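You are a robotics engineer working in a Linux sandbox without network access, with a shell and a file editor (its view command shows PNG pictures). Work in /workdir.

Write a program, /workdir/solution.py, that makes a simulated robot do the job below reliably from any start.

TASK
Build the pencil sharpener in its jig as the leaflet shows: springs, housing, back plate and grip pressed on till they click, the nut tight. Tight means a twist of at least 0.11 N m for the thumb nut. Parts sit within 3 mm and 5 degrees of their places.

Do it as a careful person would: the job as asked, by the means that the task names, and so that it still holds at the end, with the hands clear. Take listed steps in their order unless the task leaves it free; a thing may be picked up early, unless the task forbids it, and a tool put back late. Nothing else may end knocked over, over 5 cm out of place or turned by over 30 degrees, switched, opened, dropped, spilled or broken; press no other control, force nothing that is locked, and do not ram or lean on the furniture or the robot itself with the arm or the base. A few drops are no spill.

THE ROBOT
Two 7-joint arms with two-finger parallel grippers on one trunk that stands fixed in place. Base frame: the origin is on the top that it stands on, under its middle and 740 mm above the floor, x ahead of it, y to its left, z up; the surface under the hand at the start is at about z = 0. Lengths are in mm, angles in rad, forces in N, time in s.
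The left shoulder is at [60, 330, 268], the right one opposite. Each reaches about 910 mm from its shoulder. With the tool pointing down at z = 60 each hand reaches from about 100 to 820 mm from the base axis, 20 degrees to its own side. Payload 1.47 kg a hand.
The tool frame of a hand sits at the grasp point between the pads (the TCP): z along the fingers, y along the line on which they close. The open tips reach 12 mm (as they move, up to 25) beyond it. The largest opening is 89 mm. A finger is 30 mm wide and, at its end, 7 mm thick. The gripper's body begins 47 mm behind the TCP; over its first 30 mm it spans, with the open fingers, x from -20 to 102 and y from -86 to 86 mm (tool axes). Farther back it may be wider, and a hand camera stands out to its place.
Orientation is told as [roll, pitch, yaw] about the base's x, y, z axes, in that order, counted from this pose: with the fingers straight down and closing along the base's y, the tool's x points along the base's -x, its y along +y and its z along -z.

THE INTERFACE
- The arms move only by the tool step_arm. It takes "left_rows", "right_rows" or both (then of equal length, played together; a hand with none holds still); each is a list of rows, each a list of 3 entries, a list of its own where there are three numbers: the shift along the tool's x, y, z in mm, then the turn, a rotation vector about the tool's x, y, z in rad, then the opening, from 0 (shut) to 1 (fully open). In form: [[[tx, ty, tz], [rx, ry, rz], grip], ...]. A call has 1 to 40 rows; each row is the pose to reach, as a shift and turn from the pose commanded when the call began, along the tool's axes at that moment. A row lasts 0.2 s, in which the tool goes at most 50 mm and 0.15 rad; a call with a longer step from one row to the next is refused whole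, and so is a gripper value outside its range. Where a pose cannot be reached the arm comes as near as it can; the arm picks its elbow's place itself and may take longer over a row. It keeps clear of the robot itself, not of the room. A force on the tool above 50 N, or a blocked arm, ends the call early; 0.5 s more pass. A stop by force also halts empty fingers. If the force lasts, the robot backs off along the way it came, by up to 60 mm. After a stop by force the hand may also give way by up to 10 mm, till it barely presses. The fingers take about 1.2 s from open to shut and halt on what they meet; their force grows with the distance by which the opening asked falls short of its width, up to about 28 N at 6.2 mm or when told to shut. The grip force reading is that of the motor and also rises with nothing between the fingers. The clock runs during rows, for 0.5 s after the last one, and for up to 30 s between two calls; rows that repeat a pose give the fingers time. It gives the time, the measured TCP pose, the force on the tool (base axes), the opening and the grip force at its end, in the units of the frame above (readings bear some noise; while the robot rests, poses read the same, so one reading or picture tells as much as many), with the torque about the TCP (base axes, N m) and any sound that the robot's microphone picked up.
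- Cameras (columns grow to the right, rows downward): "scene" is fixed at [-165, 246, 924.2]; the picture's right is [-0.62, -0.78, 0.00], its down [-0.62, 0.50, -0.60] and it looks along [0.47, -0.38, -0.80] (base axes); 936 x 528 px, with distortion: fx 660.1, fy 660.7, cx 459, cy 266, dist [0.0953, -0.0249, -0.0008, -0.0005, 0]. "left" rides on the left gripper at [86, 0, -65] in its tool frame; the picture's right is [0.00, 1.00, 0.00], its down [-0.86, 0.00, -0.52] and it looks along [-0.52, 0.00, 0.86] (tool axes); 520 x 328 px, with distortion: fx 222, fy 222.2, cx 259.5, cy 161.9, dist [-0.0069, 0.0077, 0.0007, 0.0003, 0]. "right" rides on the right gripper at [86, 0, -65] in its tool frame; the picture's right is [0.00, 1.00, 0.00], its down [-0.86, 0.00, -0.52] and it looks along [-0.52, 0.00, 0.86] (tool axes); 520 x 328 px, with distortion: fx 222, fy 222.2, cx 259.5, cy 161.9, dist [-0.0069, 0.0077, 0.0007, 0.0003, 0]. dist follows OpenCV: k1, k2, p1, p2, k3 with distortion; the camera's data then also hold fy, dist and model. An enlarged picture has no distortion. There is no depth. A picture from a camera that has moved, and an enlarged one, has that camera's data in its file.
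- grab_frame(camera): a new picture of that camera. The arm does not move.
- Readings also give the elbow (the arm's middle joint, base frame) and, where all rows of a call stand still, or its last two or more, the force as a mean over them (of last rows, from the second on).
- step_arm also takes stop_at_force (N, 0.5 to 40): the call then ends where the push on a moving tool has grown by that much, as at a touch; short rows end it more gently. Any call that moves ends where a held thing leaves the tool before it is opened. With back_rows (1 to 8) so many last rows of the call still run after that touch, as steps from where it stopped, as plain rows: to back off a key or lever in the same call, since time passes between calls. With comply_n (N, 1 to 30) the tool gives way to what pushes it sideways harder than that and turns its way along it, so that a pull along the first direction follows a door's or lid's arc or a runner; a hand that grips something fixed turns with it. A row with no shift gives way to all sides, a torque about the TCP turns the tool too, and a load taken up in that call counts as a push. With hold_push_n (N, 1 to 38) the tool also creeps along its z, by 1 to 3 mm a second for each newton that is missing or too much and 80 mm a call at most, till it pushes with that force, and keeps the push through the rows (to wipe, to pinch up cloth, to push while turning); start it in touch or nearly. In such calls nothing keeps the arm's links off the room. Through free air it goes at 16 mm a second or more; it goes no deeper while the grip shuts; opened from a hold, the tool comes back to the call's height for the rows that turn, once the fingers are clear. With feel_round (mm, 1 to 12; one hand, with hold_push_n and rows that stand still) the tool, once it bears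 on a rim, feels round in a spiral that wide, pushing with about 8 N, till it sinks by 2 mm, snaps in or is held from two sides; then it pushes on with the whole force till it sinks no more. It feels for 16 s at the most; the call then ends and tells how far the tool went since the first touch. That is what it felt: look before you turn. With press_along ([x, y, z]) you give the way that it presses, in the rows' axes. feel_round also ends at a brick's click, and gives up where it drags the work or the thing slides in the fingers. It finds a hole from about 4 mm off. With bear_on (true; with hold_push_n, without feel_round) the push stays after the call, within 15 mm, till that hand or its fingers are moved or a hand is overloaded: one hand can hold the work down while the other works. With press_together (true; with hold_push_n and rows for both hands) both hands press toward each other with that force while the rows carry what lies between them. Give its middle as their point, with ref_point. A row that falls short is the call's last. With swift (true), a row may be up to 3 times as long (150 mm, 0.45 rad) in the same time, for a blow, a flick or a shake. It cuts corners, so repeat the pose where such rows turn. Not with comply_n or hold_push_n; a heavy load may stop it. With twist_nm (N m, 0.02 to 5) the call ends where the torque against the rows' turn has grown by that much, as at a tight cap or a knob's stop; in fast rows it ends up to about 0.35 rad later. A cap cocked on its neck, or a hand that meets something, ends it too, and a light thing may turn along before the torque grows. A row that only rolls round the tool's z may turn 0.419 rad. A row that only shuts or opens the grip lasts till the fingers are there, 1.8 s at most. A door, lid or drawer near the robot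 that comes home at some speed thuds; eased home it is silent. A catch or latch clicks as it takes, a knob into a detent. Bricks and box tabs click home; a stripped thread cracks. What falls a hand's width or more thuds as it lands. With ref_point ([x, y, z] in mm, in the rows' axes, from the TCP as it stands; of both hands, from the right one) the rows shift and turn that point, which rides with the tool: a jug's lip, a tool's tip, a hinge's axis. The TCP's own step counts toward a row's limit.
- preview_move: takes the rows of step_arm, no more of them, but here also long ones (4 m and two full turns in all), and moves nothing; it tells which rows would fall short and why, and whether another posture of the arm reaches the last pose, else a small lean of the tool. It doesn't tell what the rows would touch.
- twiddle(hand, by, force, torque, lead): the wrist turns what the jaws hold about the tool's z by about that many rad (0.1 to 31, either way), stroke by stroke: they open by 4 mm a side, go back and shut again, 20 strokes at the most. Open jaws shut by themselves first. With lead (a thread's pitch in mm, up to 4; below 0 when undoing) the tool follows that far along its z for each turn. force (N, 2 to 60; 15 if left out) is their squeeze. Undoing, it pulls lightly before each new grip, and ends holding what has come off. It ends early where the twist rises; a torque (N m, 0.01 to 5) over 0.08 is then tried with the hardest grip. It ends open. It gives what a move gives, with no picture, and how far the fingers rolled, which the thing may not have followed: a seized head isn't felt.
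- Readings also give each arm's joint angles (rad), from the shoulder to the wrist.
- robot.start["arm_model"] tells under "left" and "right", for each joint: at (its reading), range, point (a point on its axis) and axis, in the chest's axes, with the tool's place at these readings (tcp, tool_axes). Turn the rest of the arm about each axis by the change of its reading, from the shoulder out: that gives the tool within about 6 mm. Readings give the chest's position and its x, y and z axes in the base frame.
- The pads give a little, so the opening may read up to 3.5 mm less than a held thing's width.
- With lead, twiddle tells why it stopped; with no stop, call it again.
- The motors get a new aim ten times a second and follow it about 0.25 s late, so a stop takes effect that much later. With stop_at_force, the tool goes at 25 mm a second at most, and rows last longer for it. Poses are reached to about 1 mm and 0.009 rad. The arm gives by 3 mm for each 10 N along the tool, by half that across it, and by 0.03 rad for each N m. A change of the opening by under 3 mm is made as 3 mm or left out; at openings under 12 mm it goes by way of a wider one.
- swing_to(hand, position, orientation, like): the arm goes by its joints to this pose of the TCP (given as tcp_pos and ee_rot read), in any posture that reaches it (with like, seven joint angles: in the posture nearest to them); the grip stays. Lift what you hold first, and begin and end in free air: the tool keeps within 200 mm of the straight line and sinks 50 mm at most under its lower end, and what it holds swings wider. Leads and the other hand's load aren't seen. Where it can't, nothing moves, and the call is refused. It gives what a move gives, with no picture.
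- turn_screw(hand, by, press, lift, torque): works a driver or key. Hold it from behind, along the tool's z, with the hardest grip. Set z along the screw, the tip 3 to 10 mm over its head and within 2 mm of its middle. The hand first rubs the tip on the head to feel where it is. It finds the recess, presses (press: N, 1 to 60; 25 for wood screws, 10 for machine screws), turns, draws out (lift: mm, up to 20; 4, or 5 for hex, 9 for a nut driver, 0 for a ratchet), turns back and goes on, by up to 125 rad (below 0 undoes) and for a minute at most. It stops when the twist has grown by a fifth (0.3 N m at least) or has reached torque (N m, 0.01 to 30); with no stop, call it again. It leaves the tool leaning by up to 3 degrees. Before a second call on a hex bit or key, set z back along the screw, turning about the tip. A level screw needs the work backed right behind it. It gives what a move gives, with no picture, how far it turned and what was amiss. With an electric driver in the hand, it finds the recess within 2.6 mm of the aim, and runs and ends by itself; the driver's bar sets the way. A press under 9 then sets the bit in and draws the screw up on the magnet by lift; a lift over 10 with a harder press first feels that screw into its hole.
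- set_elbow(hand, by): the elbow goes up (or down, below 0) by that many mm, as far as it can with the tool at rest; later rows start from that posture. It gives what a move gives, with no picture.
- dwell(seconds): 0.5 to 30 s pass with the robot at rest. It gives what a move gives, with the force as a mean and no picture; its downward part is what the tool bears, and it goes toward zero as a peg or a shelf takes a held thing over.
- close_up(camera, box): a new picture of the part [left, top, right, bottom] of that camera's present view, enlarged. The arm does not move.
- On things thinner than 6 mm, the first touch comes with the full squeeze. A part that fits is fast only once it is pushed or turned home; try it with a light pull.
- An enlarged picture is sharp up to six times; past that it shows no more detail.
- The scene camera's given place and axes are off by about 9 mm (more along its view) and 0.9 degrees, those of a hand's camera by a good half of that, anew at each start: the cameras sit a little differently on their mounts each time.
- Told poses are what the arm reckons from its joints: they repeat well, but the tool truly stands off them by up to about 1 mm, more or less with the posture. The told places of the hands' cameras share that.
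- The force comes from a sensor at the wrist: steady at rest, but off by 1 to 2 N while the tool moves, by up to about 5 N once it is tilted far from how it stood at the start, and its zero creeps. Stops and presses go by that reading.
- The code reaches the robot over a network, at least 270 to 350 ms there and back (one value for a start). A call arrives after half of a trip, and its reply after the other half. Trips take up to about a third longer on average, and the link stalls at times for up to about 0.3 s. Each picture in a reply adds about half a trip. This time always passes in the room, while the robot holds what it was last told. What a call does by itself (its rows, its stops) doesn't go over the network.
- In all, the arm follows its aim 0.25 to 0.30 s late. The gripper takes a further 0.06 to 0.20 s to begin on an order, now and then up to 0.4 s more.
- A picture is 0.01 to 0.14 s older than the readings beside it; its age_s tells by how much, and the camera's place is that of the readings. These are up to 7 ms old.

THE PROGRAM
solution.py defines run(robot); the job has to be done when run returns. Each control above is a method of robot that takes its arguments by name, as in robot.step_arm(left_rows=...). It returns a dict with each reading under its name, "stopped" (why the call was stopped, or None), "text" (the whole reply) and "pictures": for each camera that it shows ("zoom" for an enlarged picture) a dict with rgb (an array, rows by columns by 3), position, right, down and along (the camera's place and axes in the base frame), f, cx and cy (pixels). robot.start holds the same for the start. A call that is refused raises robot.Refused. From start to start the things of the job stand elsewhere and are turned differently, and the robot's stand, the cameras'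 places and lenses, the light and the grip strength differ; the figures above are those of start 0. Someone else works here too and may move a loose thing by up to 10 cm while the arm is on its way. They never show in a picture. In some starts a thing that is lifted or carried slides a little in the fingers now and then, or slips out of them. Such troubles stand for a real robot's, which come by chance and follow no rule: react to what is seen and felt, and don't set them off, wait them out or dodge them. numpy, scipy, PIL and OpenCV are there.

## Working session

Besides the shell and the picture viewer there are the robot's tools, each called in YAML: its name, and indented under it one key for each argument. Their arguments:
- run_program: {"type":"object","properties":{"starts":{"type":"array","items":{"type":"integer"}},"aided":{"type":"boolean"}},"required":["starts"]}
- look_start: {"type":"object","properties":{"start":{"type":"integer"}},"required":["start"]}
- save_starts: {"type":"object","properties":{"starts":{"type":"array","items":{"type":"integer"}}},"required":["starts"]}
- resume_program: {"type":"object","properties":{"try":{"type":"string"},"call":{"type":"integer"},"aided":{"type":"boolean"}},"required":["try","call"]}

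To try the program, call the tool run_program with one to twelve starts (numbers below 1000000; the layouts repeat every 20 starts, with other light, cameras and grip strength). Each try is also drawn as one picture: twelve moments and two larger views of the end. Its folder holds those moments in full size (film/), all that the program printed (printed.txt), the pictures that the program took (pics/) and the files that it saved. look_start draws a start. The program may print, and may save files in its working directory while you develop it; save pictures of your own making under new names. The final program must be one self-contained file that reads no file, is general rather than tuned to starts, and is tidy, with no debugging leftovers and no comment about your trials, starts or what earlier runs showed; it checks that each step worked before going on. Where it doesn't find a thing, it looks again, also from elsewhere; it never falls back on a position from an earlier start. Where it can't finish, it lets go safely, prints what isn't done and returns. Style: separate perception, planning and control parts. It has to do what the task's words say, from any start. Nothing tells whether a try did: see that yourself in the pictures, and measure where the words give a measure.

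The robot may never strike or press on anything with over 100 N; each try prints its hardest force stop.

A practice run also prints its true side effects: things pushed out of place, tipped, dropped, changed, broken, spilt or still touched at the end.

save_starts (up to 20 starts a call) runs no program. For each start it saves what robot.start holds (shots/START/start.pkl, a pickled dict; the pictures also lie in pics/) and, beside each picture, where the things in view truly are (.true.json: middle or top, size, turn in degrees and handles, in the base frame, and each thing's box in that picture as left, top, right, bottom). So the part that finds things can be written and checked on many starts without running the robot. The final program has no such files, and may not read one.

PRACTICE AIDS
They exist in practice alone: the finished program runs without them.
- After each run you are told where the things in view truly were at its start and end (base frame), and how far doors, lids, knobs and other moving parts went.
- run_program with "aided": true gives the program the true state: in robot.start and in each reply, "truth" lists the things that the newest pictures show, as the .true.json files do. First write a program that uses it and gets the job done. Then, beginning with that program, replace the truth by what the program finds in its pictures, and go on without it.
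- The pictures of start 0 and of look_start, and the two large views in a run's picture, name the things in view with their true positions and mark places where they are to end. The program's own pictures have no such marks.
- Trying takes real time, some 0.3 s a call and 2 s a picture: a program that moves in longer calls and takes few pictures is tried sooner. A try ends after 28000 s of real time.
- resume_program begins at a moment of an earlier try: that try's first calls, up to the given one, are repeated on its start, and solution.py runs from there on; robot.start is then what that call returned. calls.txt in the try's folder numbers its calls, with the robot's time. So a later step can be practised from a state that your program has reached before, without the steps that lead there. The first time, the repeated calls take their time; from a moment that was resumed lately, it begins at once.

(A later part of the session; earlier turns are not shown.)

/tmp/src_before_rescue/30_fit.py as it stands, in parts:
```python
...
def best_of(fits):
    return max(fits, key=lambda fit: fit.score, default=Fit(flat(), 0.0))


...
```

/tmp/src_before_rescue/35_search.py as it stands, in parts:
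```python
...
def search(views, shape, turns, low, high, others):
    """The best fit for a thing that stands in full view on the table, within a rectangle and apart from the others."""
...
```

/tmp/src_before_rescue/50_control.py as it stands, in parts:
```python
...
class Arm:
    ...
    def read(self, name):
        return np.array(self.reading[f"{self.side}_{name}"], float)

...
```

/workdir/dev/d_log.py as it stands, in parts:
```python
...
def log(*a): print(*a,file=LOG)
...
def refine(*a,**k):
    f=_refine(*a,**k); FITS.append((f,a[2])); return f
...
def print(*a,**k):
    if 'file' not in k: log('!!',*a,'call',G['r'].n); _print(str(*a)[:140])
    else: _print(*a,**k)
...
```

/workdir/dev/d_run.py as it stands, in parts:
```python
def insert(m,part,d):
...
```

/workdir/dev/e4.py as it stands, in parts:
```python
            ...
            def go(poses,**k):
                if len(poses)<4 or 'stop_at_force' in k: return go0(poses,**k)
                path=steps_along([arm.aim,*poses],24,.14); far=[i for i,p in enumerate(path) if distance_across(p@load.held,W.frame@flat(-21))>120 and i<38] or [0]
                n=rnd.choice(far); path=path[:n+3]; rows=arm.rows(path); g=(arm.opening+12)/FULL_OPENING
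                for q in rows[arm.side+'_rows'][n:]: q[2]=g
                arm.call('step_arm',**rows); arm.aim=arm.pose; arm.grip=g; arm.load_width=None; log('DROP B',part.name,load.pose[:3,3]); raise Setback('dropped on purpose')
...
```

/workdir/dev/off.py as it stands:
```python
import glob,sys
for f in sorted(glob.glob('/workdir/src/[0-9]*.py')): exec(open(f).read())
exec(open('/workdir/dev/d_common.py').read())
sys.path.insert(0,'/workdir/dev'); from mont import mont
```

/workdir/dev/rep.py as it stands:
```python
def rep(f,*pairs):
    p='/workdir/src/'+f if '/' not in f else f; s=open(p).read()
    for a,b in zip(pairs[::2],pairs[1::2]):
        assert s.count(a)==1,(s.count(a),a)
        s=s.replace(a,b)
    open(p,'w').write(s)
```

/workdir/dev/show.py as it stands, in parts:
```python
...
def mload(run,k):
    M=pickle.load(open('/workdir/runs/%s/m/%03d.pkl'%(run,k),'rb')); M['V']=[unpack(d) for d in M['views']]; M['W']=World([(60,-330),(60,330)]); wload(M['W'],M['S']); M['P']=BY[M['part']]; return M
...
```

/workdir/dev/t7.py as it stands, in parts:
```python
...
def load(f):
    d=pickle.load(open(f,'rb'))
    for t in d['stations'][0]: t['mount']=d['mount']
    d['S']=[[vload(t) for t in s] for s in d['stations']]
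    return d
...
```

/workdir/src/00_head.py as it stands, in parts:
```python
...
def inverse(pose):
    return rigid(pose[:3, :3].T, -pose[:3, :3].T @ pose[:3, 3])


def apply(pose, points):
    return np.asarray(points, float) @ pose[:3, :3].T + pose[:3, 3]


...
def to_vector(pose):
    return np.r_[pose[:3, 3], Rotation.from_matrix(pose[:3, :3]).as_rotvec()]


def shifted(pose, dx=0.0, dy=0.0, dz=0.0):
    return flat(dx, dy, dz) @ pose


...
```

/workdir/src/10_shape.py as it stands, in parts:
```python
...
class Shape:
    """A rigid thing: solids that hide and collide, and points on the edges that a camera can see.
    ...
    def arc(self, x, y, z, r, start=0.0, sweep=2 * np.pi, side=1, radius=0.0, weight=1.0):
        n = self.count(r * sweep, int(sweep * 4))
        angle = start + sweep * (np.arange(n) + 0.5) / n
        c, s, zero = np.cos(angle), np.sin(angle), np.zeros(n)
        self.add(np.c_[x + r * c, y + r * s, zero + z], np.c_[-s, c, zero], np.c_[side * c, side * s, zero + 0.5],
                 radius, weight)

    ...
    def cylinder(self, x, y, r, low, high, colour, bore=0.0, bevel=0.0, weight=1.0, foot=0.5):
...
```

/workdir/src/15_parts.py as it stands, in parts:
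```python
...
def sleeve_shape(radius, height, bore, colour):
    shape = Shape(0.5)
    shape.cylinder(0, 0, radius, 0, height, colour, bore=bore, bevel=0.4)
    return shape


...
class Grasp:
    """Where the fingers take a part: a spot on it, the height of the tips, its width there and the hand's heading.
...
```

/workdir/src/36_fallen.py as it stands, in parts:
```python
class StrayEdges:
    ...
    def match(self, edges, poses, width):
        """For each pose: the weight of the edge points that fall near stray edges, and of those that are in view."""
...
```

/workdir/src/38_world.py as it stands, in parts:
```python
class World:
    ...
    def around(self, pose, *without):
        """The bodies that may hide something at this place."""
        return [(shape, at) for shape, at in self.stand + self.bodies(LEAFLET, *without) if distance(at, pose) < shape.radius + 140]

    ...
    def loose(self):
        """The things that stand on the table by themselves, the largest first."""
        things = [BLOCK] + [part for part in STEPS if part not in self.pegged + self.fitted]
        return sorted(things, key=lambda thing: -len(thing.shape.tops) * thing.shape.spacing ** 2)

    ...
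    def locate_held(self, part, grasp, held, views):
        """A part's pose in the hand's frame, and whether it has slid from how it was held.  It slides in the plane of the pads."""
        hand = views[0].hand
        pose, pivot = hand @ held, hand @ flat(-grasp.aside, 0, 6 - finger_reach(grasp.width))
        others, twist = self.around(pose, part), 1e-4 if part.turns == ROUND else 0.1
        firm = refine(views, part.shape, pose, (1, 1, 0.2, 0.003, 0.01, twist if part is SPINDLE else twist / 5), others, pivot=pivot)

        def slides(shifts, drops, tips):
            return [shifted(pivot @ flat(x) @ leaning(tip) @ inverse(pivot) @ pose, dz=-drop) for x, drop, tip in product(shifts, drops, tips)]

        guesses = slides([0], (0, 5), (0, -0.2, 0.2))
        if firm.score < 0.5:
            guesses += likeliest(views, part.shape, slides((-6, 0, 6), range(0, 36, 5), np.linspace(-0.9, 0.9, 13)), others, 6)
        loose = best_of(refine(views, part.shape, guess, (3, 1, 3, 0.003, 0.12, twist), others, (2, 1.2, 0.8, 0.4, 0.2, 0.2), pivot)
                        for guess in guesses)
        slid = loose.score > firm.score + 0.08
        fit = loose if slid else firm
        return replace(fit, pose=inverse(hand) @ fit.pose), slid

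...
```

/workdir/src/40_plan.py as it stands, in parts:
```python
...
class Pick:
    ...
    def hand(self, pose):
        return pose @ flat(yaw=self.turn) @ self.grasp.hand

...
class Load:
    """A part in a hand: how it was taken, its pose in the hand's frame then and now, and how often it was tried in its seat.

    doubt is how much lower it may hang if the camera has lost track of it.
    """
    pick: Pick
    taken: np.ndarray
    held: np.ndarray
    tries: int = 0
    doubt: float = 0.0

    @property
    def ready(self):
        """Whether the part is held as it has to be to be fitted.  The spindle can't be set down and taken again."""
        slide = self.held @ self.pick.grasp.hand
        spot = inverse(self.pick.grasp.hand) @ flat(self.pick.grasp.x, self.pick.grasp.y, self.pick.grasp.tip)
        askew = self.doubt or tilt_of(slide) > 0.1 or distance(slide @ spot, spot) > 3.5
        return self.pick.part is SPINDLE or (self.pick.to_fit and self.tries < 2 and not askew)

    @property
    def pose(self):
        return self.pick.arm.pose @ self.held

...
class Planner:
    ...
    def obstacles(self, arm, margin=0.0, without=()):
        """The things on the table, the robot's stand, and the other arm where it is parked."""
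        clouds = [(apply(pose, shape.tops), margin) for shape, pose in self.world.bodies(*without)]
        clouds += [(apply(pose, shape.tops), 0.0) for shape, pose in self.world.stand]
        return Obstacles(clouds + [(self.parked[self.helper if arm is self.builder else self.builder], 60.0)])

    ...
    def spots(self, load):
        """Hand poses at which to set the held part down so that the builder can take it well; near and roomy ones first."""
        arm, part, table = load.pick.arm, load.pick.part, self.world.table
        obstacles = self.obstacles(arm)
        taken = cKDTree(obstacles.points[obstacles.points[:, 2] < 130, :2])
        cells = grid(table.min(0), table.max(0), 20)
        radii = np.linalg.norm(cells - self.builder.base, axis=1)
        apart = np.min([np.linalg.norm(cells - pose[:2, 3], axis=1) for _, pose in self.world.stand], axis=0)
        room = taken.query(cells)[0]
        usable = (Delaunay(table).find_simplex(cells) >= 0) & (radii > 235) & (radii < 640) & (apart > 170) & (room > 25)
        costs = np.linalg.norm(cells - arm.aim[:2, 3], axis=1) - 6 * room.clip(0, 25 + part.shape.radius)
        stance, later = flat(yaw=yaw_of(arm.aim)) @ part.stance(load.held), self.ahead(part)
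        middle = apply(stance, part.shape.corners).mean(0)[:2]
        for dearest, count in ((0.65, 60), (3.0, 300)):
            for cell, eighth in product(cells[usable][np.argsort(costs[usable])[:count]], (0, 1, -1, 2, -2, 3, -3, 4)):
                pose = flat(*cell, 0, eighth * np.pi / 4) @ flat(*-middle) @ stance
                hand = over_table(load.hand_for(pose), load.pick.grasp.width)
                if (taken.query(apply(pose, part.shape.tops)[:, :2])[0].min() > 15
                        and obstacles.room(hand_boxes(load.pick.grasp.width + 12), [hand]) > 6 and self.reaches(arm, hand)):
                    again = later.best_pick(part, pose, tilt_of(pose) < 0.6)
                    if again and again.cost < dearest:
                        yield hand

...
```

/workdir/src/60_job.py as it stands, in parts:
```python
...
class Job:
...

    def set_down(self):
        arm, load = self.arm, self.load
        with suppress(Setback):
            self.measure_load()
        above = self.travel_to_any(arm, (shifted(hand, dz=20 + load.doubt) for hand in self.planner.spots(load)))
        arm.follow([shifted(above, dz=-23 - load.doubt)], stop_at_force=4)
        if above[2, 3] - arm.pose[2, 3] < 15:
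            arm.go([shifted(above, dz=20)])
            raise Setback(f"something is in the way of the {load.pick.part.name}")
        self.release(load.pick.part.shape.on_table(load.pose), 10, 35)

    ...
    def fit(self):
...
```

View /workdir/pics/o.png

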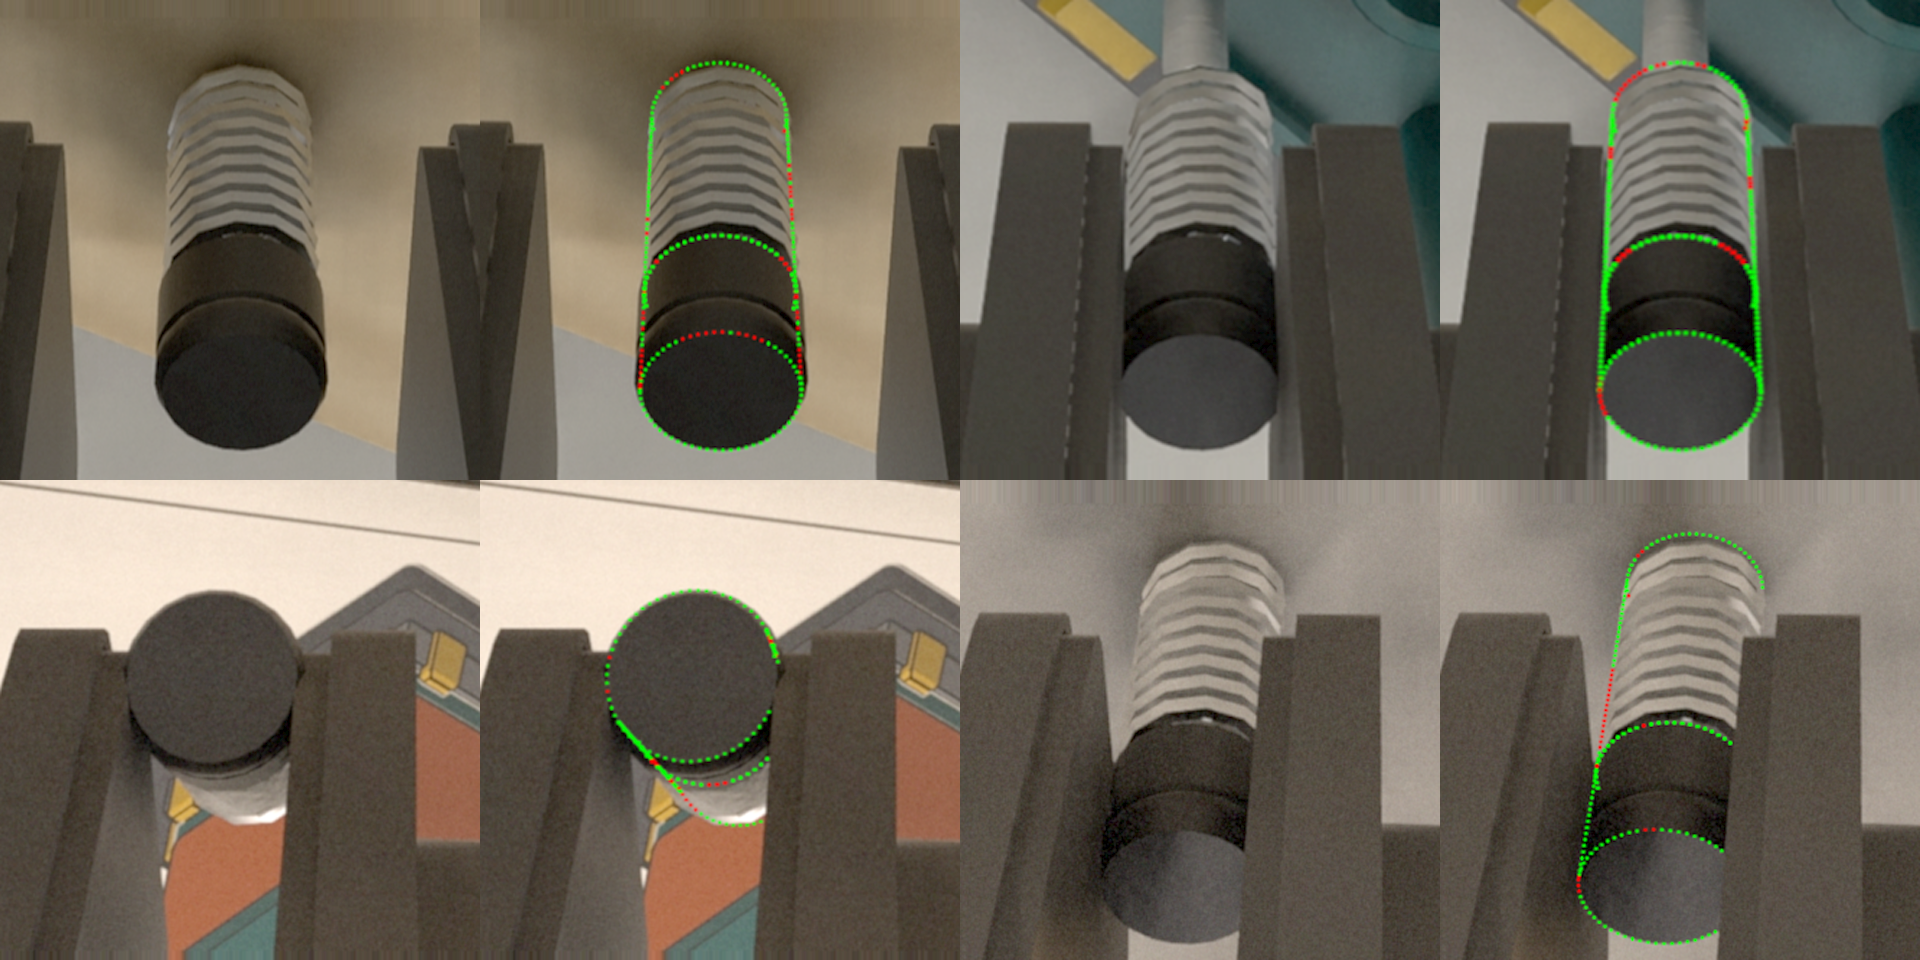

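```bash
cd /workdir; cat > dev/t30.py <<'E'
import sys,re
exec(open('/workdir/dev/show.py').read().split("if __name__")[0])
cases=[]
for f in sorted(glob.glob('runs/04[23]*/log.txt')):
    for l in open(f):
        m=re.match(r'  (\d+) (locate|locate_held) spring',l)
        if m and 'SLID' not in l and re.search(r'tilt [01]$',l.strip()):
            t=re.search(r'truth\[(.*?)\]',l); 
            if np.abs(np.array(t.group(1).split(),float)).max()<1.3: cases.append((f.split('/')[1],int(m.group(1))))
print(len(cases))
Ms=[mload(*c) for c in cases[::3]]
def mk(rc,r,z0,zc,zg,rg,top):
    shape=Shape(0.5)
    shape.cylinder(0,0,rc,z0,zc,'steel',weight=0.4,foot=1)
    shape.cylinder(0,0,r,zc,top,'black')
    if zg: shape.arc(0,0,zg,rg)
    return shape
def ev(*a):
    sh=mk(*a); F=[refine(M['V'],sh,M['pose'],(.5,.5,.1,.003,.005,1e-4),M['W'].around(M['pose'],M['P']),(.4,.2,.2)) for M in Ms]
    d=np.mean([to_vector(inverse(M['V'][0].hand)@f.pose)[:3]-to_vector(inverse(M['V'][0].hand)@M['pose'])[:3] for f,M in zip(F,Ms)],0)
    print(a,'%.3f min %.3f'%(np.mean([f.score for f in F]),min(f.score for f in F)),d.round(2),flush=True)
for a in eval(sys.argv[1]): ev(*a)
E
python dev/t30.py "[(5,5,.6,20,0,0,29),(5,5,.6,19.4,0,0,29),(5,5.15,.6,19.4,0,0,29),(4.9,5.1,1,19.6,0,0,29),(5,5,.6,19.4,25.5,5,29),(5,5,.6,19.4,26,5,29),(5,5,.6,19.4,25,5,29),(5,5,.6,19,26,5,29),(5,5,1.2,19.4,26,5,29),(5,5,0,19.4,26,5,29)]" 2>&1 | cut -c1-200 | tail -20
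```

```text
153
(5, 5, 0.6, 20, 0, 0, 29) 0.629 min 0.523 [-0.02 -0.01 -0.  ]
(5, 5, 0.6, 19.4, 0, 0, 29) 0.637 min 0.497 [ 0.06 -0.02 -0.01]
(5, 5.15, 0.6, 19.4, 0, 0, 29) 0.594 min 0.517 [-0.08  0.03 -0.02]
(4.9, 5.1, 1, 19.6, 0, 0, 29) 0.603 min 0.501 [-0.05 -0.   -0.02]
(5, 5, 0.6, 19.4, 25.5, 5, 29) 0.629 min 0.521 [ 0.08 -0.03 -0.01]
(5, 5, 0.6, 19.4, 26, 5, 29) 0.635 min 0.510 [ 0.03 -0.02 -0.01]
(5, 5, 0.6, 19.4, 25, 5, 29) 0.632 min 0.489 [ 0.09 -0.03 -0.02]
(5, 5, 0.6, 19, 26, 5, 29) 0.633 min 0.525 [ 0.01 -0.02 -0.01]
(5, 5, 1.2, 19.4, 26, 5, 29) 0.641 min 0.510 [-0.03 -0.03 -0.  ]
(5, 5, 0, 19.4, 26, 5, 29) 0.625 min 0.508 [ 0.02 -0.02 -0.01]
```

```bash
cd /workdir; python - <<'E'
import sys; sys.path.insert(0,'dev')
from rep import rep
rep('38_world.py','''        """A part's pose in the hand's frame, and whether it has slid from how it was held.  It slides in the plane of the pads."""''',
'''        """A part's pose in the hand's frame, and whether it has slid from how it was held.

        It slides in the plane of the pads, and any way but down takes more proof.
        """''',
'''        guesses = slides([0], (0, 5), (0, -0.2, 0.2))
''','''        def credit(fit):
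            shift = apply(fit.pose, part.shape.middle) - apply(pose, part.shape.middle)
            return fit.score - 0.06 - np.clip(0.015 * (np.linalg.norm(shift) + 2 * shift[2]), 0.02, 0.2)

        guesses = slides([0], (0, 5), (0, -0.2, 0.2))
''',
'''        loose = best_of(refine(views, part.shape, guess, (3, 1, 3, 0.003, 0.12, twist), others, (2, 1.2, 0.8, 0.4, 0.2, 0.2), pivot)
                        for guess in guesses)
        slid = loose.score > firm.score + 0.08
''','''        loose = max((refine(views, part.shape, guess, (3, 1, 3, 0.003, 0.12, twist), others, (2, 1.2, 0.8, 0.4, 0.2, 0.2), pivot)
                     for guess in guesses), key=credit)
        slid = credit(loose) > firm.score
''')
rep('60_job.py','''        if above[2, 3] - arm.pose[2, 3] < 15:
            arm.go([shifted(above, dz=20)])
''','''        if above[2, 3] - arm.pose[2, 3] < 15 and not load.bumped:
            load.bumped = True
            self.planner.bumps.append(above)
            arm.go([shifted(above, dz=20)])
''','''    def set_down(self):
''','''    def set_down(self):
        """Lowers the part till it touches.  If it does so early, and again in another place, it hangs lower than it seems."""
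''')
rep('40_plan.py','''    doubt is how much lower it may hang if the camera has lost track of it.
''','''    doubt is how much lower it may hang if the camera has lost track of it.  bumped tells that it met something over the table.
''','''    doubt: float = 0.0
''','''    doubt: float = 0.0
    bumped: bool = False
''','''        taken = cKDTree(obstacles.points[obstacles.points[:, 2] < 130, :2])
''','''        taken = cKDTree(np.vstack([obstacles.points[obstacles.points[:, 2] < 130, :2], *(bump[:2, 3] for bump in self.bumps)]))
''')
E
cat > dev/t31.py <<'E'
import sys,re
exec(open('/workdir/dev/show.py').read().split("if __name__")[0])
for f in sorted(glob.glob('runs/04[23]*/log.txt')):
    for l in open(f):
        m=re.match(r'  (\d+) locate_held (.*?) 0\.\d\d \(firm (\S+) loose (\S+)\)',l)
        if m and float(m.group(4))>float(m.group(3))+.055:
            M=mload(f.split('/')[1],int(m.group(1))); g=Grasp(**M['grasp']); fit,slid=M['W'].locate_held(M['P'],g,M['held'],M['V'])
            T=[t for t in M['truth'] if t['name']=={'drawer':'clear drawer','roller':'fluted roller','grip':'crank grip','spring 1':'feed spring','spring 2':'feed spring'}.get(M['part'],M['part'])]
            def e(p):
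                c=apply(p,M['P'].shape.middle); return min((np.array(t['centre'])-c for t in T),key=np.linalg.norm).round(1) if T else None
            print(f.split('/')[1],m.group(1),m.group(2),m.group(3),m.group(4),'was','SLID' in l,'now',slid,'%.2f'%fit.score,'start err',e(M['V'][0].hand@M['held']),'err',e(M['V'][0].hand@fit.pose),flush=True)
E
python dev/t31.py 2>&1 | cut -c1-200 | tail -80
```

```text
042_start14 139 back plate 0.46 0.81 was True now True 0.81 start err [ 0.7  0.1 -4.6] err [0.  0.3 0.3]
042_start14 140 back plate 0.47 0.82 was True now True 0.82 start err [ 0.7  0.1 -4.6] err [0.  0.2 0.4]
042_start14 148 back plate 0.49 0.79 was True now True 0.79 start err [ 1.   1.3 -3.1] err [0.7 0.7 0.6]
042_start14 149 back plate 0.40 0.83 was True now True 0.83 start err [ 1.   1.3 -3.1] err [0.6 0.7 0.6]
042_start8 044 spring 1 0.66 0.74 was False now False 0.66 start err [ 0.3 -0.2  0. ] err [ 0.2 -0.3  0. ]
042_start9 080 bush 0.70 0.77 was False now False 0.70 start err [ 0.3  0.2 -0.5] err [ 0.3  0.7 -0.3]
042_start9 142 housing 0.58 0.89 was True now True 0.89 start err [ 1.  -0.5 -3.9] err [ 0.8  0.3 -0.2]
042_start9 143 housing 0.62 0.86 was True now True 0.86 start err [ 1.  -0.5 -3.9] err [ 0.8  0.3 -0.3]
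043_start0 022 spring 1 0.61 0.69 was True now False 0.61 start err [-0.   0.4  0.2] err [ 0.1 -0.   0.1]
043_start0 025 spring 1 0.63 0.70 was False now False 0.63 start err [-4.6  1.2 -5.7] err [-4.3  1.3 -5.7]
043_start0 026 spring 1 0.47 0.72 was True now True 0.69 start err [-5.1  1.9 -5.6] err [-3.6  1.7 -5.7]
043_start0 027 spring 1 0.49 0.61 was True now True 0.61 start err [-5.1  1.9 -6.6] err [-3.   1.6 -6. ]
043_start0 028 spring 1 0.63 0.70 was False now False 0.63 start err [-3.4  1.2 -6.6] err [-2.8  1.1 -6.3]
043_start0 029 spring 1 0.48 0.77 was True now True 0.77 start err [-4.   0.9 -6.2] err [ 4.1 -0.1 -4.7]
043_start0 030 spring 1 0.41 0.65 was True now True 0.64 start err [-4.   1.  -6.2] err [-1.9  0.4 -4.2]
043_start0 042 spring 1 0.55 0.64 was True now False 0.55 start err [ 0.1  0.6 -0.8] err [ 0.2  0.2 -0.7]
043_start0 048 spring 1 0.56 0.65 was True now False 0.56 start err [ 0.   0.9 -0.1] err [ 0.3  0.6 -0. ]
043_start0 049 spring 1 0.55 0.62 was False now False 0.55 start err [ 0.   0.9 -0.1] err [0.3 0.7 0. ]
043_start0 059 spring 2 0.56 0.63 was False now False 0.56 start err [-0.2  0.5  0.1] err [0.2 0.6 0.1]
043_start0 060 spring 2 0.56 0.63 was False now False 0.56 start err [ 0.2  0.2 -0.2] err [ 0.7  0.1 -0.1]
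043_start10 028 spring 1 0.71 0.77 was False now False 0.71 start err [-0.  -0.4 -0.3] err [ 0.1 -0.6 -0.3]
043_start10 055 spring 2 0.66 0.74 was True now False 0.66 start err [-0.1 -0.2 -0.5] err [-0.7 -0.2 -0.6]
043_start10 058 spring 2 0.70 0.76 was False now False 0.70 start err [-0.   2.2 -4.8] err [-0.   2.3 -4.9]
043_start10 059 spring 2 0.71 0.77 was False now False 0.71 start err [ 0.   1.2 -4.5] err [-0.1  1.3 -4.7]
043_start10 060 spring 2 0.69 0.76 was False now False 0.69 start err [-0.1  2.1 -4.2] err [-0.2  2.2 -4.3]
043_start10 061 spring 2 0.67 0.75 was False now False 0.67 start err [-0.8  1.8 -4.9] err [-0.9  1.8 -5.1]
043_start10 062 spring 2 0.68 0.77 was True now True 0.77 start err [-0.8  0.8 -5.5] err [-1.3  0.2  0.9]
043_start10 063 spring 2 0.61 0.82 was True now True 0.82 start err [-0.8  0.8 -5.5] err [-1.9  2.8  1.5]
043_start11 037 spring 1 0.58 0.64 was False now False 0.58 start err [-0.1 -0.8 -0.2] err [ 0.7 -0.5 -0.7]
043_start11 038 spring 1 0.63 0.70 was False now False 0.63 start err [0.  0.3 0.4] err [0.8 0.7 0. ]
043_start11 039 spring 1 0.63 0.69 was False now False 0.63 start err [0.  0.3 0.4] err [ 0.8  0.7 -0. ]
043_start11 043 spring 1 0.64 0.71 was False now False 0.64 start err [ 0.1  0.3 -0. ] err [0.3 0.8 0. ]
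043_start11 058 spring 2 0.56 0.63 was False now False 0.56 start err [ 0.9  0.6 -0.4] err [ 1.4  0.6 -0.6]
043_start11 059 spring 2 0.65 0.72 was False now False 0.65 start err [ 1.6  0.6 -1.1] err [ 1.5  1.  -0.9]
043_start11 060 spring 2 0.65 0.72 was False now False 0.65 start err [ 1.6  0.6 -1.1] err [ 1.5  1.  -0.8]
043_start11 074 bush 0.79 0.86 was False now False 0.79 start err [-0.3  0.4 -0.2] err [-0.6  0.3 -0. ]
043_start16 043 spring 1 0.57 0.64 was False now False 0.57 start err [ 0.2 -0.1  0.6] err [ 0.6 -0.1  0.7]
043_start16 044 spring 1 0.56 0.64 was False now False 0.56 start err [ 0.2 -0.1 -0.4] err [ 0.6 -0.2 -0.3]
043_start16 048 spring 1 0.59 0.67 was False now False 0.59 start err [ 0.5  0.9 -0.1] err [ 0.2  1.  -0.2]
043_start16 049 spring 1 0.60 0.67 was False now False 0.60 start err [ 0.5  0.9 -0.1] err [ 0.1  1.  -0.3]
043_start16 073 spring 2 0.61 0.69 was False now False 0.61 start err [-0.  -0.1 -0.5] err [-0.4 -0.2 -0.6]
043_start16 089 bush 0.76 0.83 was False now False 0.76 start err [-0.3  0.2 -0.6] err [ 0.1  0.4 -0.5]
043_start16 094 bush 0.77 0.85 was True now True 0.85 start err [-0.1 -0.2 -0.5] err [1.  0.7 0.8]
043_start16 095 bush 0.68 0.78 was True now True 0.78 start err [-0.1 -0.2 -0.5] err [1.3 0.9 1.3]
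043_start18 037 spring 1 0.62 0.72 was True now True 0.72 start err [-0.3 -0.5 -0.2] err [-3.2  3.   0.9]
043_start18 059 spring 2 0.64 0.72 was False now False 0.64 start err [-0.4  0.2 -0.1] err [-0.2 -0.4 -0.3]
043_start18 060 spring 2 0.65 0.71 was False now False 0.65 start err [-0.4  0.2 -0.1] err [-0.2 -0.4 -0.3]
043_start18 081 bush 0.77 0.83 was False now False 0.77 start err [ 0.   0.2 -0.1] err [0.1 0.4 0.1]
043_start18 098 bush 0.75 0.83 was False now False 0.75 start err [-0.4 -0.3 -0. ] err [ 0.2 -0.5  0.1]
043_start18 137 roller 0.77 0.83 was False now False 0.77 start err [-0.4 -0.7 -0.8] err [-0.2 -0.3 -0.7]
043_start4 038 spring 1 0.65 0.72 was False now False 0.65 start err [ 0.3 -0.2 -0.5] err [ 0.3 -0.6 -0.6]
043_start4 039 spring 1 0.66 0.72 was False now False 0.66 start err [-0.7 -0.2  0.5] err [-0.7 -0.5  0.4]
043_start4 054 spring 2 0.64 0.70 was False now False 0.64 start err [-0.  -0.2 -0.6] err [-0.  -0.1 -0.6]
043_start4 059 spring 2 0.56 0.72 was True now True 0.71 start err [ 0.7 -0.  -0.4] err [ 0.4 -0.4 -1.5]
043_start4 060 spring 2 0.47 0.60 was True now True 0.60 start err [ 0.7 -0.  -0.4] err [ 2.6 -0.5 -0. ]
043_start4 064 spring 2 0.60 0.68 was False now False 0.60 start err [ 0.6 -1.2 -0.5] err [ 1.  -1.  -0.7]
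043_start4 065 spring 2 0.63 0.71 was True now True 0.71 start err [ 0.7 -0.8 -0.2] err [0.5 0.2 2.6]
043_start4 066 spring 2 0.57 0.68 was True now True 0.68 start err [ 0.7 -0.8 -0.2] err [ 0.9 -0.2  2.7]
```

```bash
cd /workdir; python - <<'E'
import sys; sys.path.insert(0,'dev')
from rep import rep
rep('38_world.py','''np.clip(0.015 * (np.linalg.norm(shift) + 2 * shift[2]), 0.02, 0.2)''','''np.clip(0.02 * (np.hypot(*shift[:2]) + max(0.0, shift[2])), 0.02, 0.2)''')
E
python dev/t31.py 2>&1 | grep -v "was False now False" | cut -c1-200 | tail -80; for s in 0 10; do echo; grep -v "^  [0-9]" runs/043_start$s/log.txt | grep "^==\|!!" | cut -c1-150 | tail -12; done
```

```text
042_start14 139 back plate 0.46 0.81 was True now True 0.81 start err [ 0.7  0.1 -4.6] err [0.  0.3 0.3]
042_start14 140 back plate 0.47 0.82 was True now True 0.82 start err [ 0.7  0.1 -4.6] err [0.  0.2 0.4]
042_start14 148 back plate 0.49 0.79 was True now True 0.79 start err [ 1.   1.3 -3.1] err [0.7 0.7 0.6]
042_start14 149 back plate 0.40 0.83 was True now True 0.83 start err [ 1.   1.3 -3.1] err [0.6 0.7 0.6]
042_start9 142 housing 0.58 0.89 was True now True 0.89 start err [ 1.  -0.5 -3.9] err [ 0.8  0.3 -0.2]
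042_start9 143 housing 0.62 0.86 was True now True 0.86 start err [ 1.  -0.5 -3.9] err [ 0.8  0.3 -0.3]
043_start0 022 spring 1 0.61 0.69 was True now False 0.61 start err [-0.   0.4  0.2] err [ 0.1 -0.   0.1]
043_start0 026 spring 1 0.47 0.72 was True now True 0.72 start err [-5.1  1.9 -5.6] err [-4.   1.9 -6.6]
043_start0 027 spring 1 0.49 0.61 was True now True 0.61 start err [-5.1  1.9 -6.6] err [-3.3  1.7 -6.6]
043_start0 029 spring 1 0.48 0.77 was True now True 0.72 start err [-4.   0.9 -6.2] err [-2.4  0.9 -7.4]
043_start0 030 spring 1 0.41 0.65 was True now True 0.64 start err [-4.   1.  -6.2] err [-1.9  0.4 -4.2]
043_start0 042 spring 1 0.55 0.64 was True now False 0.55 start err [ 0.1  0.6 -0.8] err [ 0.2  0.2 -0.7]
043_start0 048 spring 1 0.56 0.65 was True now False 0.56 start err [ 0.   0.9 -0.1] err [ 0.3  0.6 -0. ]
043_start10 055 spring 2 0.66 0.74 was True now False 0.66 start err [-0.1 -0.2 -0.5] err [-0.7 -0.2 -0.6]
043_start10 062 spring 2 0.68 0.77 was True now True 0.77 start err [-0.8  0.8 -5.5] err [-1.3  0.2  0.9]
043_start10 063 spring 2 0.61 0.82 was True now True 0.82 start err [-0.8  0.8 -5.5] err [-1.9  2.8  1.5]
043_start16 094 bush 0.77 0.85 was True now False 0.77 start err [-0.1 -0.2 -0.5] err [ 0.3  0.2 -0.4]
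043_start16 095 bush 0.68 0.78 was True now True 0.78 start err [-0.1 -0.2 -0.5] err [1.3 0.9 1.3]
043_start18 037 spring 1 0.62 0.72 was True now False 0.62 start err [-0.3 -0.5 -0.2] err [-0.5 -0.6 -0.1]
043_start4 059 spring 2 0.56 0.72 was True now True 0.71 start err [ 0.7 -0.  -0.4] err [ 0.4 -0.4 -1.5]
043_start4 060 spring 2 0.47 0.60 was True now True 0.60 start err [ 0.7 -0.  -0.4] err [ 2.6 -0.5 -0. ]
043_start4 065 spring 2 0.63 0.71 was True now True 0.71 start err [ 0.7 -0.8 -0.2] err [0.5 0.2 2.6]
043_start4 066 spring 2 0.57 0.68 was True now True 0.68 start err [ 0.7 -0.8 -0.2] err [ 0.9 -0.2  2.7]

!! Setback in 'fit the spring 1': something is in the way of the spring 1. call 173
!! Setback in 'fit the spring 1': the spring 1 isn't where it was. call 191
!! Setback in 'fit the spring 1': dropped on purpose. call 256
== saved after fit the spring 1 call 303
== fit the spring 2 call 303 t 530.1 real 733 cpu 85 pics 97
== saved after fit the spring 2 call 334
== fit the bush call 334 t 578.6 real 798 cpu 88 pics 106
== saved after fit the bush call 366
== fit the drawer call 366 t 632.3 real 871 cpu 92 pics 116
!! Setback in 'fit the drawer': dropped on purpose. call 382
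!! Stopped: the drawer is nowhere to be seen call 463
== end call 463 t 823.0 real 1135 cpu 161 pics 168

!! Setback in 'fit the spring 1': dropped on purpose. call 165
== saved after fit the spring 1 call 211
== fit the spring 2 call 211 t 397.2 real 542 cpu 80 pics 70
!! Setback in 'fit the spring 2': dropped on purpose. call 227
!! Setback in 'fit the spring 2': the spring 2 isn't where it was. call 248
!! Setback in 'fit the spring 2': something is in the way of the spring 2. call 307
!! Setback in 'fit the spring 2': something is in the way of the spring 2. call 317
!! Setback in 'fit the spring 2': something is in the way of the spring 2. call 327
!! Setback in 'fit the spring 2': something is in the way of the spring 2. call 336
!! Setback in 'fit the spring 2': something is in the way of the spring 2. call 345
!! Stopped: can't fit the spring 2 call 358
== end call 358 t 675.3 real 936 cpu 117 pics 104
```

```bash
cd /workdir; cat > dev/t32.py <<'E'
import sys,re
exec(open('/workdir/dev/show.py').read().split("if __name__")[0])
name=sys.argv[1]; cases=[]
for f in sorted(glob.glob('runs/04[23]*/log.txt')):
    for l in open(f):
        m=re.match(r'  (\d+) (locate_held) '+name,l)
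        if m and 'SLID' not in l and re.search(r'tilt [01]$',l.strip()): cases.append((f.split('/')[1],int(m.group(1))))
print(len(cases))
Ms=[mload(*c) for c in cases[::max(1,len(cases)//25)]]
def ev(*a):
    sh=sleeve_shape(*a[:3],'brass') if len(a)==3 else None
    if sh is None:
        sh=Shape(.5); sh.cylinder(0,0,a[0],0,a[1],'brass',bore=a[2],bevel=a[3])
    F=[refine(M['V'],sh,M['pose'],(.5,.5,.1,.003,.005,1e-4),M['W'].around(M['pose'],M['P']),(.4,.2,.2)) for M in Ms]
    L=[refine(M['V'],sh,f.pose,(3,3,3,.003,.005,1e-4),M['W'].around(M['pose'],M['P']),(.4,.2,.2,.2)) for M,f in zip(Ms,F)]
    def d(F): return np.mean([to_vector(inverse(M['V'][0].hand)@f.pose)[:3]-to_vector(inverse(M['V'][0].hand)@M['pose'])[:3] for f,M in zip(F,Ms)],0).round(2)
    print(a,'%.3f min %.3f'%(np.mean([f.score for f in F]),min(f.score for f in F)),d(F),'loose %.3f'%np.mean([f.score for f in L]),d(L),flush=True)
for a in eval(sys.argv[2]): ev(*a)
E
python dev/t32.py bush "[(8,14,4.05),(7.9,14,4.05),(7.8,14,4.05),(7.9,14,4),(7.9,14,3.9),(7.9,13.7,4),(8,13.7,4),(7.9,14,4,.2),(7.9,14,4,.7)]" 2>&1 | cut -c1-200 | tail -20
```

```text
56
(8, 14, 4.05) 0.780 min 0.641 [ 0.01 -0.   -0.01] loose 0.787 [ 0.15  0.   -0.19]
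(7.9, 14, 4.05) 0.768 min 0.625 [-0.02 -0.01  0.03] loose 0.775 [-0.38  0.    0.43]
(7.8, 14, 4.05) 0.735 min 0.612 [-0.01 -0.01  0.06] loose 0.762 [-0.84  0.02  0.97]
(7.9, 14, 4) 0.771 min 0.627 [-0.02 -0.01  0.04] loose 0.779 [-0.42  0.01  0.49]
(7.9, 14, 3.9) 0.765 min 0.628 [-0.02 -0.01  0.04] loose 0.777 [-0.51  0.01  0.6 ]
(7.9, 13.7, 4) 0.739 min 0.603 [ 0.25 -0.03  0.02] loose 0.771 [-0.87  0.03  1.25]
(8, 13.7, 4) 0.771 min 0.643 [ 0.26 -0.01 -0.01] loose 0.780 [-0.34  0.03  0.62]
(7.9, 14, 4, 0.2) 0.775 min 0.637 [-0.06 -0.02 -0.01] loose 0.781 [ 0.11 -0.02 -0.18]
(7.9, 14, 4, 0.7) 0.714 min 0.592 [ 0.18 -0.01  0.02] loose 0.747 [-1.08  0.05  1.32]
```

```bash
cd /workdir; grep -H "slipped out\|left the tool" runs/0*/log.txt | cut -c6-170 | head -40
```

```text
032_start1/log.txt:   # 257 swing_to stopped (right hand): the held thing left the tool; the commanded pose is now the measured one 
032_start1/log.txt:!! Setback in 'fit the drawer': the part slipped out of the fingers. call 257
042_start9/log.txt:   # 276 step_arm stopped in row 9 (right hand): the held thing left the tool; the commanded pose is now the measured one  [239.1, -142.2, 126.6] 
042_start9/log.txt:!! Setback in 'fit the bush': the part slipped out of the fingers. call 276
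043_start10/log.txt:   # 101 step_arm stopped in row 5 (right hand): the held thing left the tool; the commanded pose is now the measured one  [228.2, 76.7, 87.5] t 
043_start10/log.txt:!! Setback in 'fit the front plate': the part slipped out of the fingers. call 101
043_start18/log.txt:   # 497 step_arm stopped in row 10 (right hand): the held thing left the tool; the commanded pose is now the measured one  [274.9, 97.8, 93.3] t
043_start18/log.txt:!! Setback in 'fit the bush': the part slipped out of the fingers. call 497
043_start18/log.txt:   # 498 step_arm stopped in row 1 (right hand): the held thing left the tool; the commanded pose is now the measured one  [272.4, 96.7, 117.7] t
043_start18/log.txt:!! Setback in 'fit the bush': a move of the right arm ended early: stopped in row 1 (right hand): the held thing left the tool; the commanded pos
```

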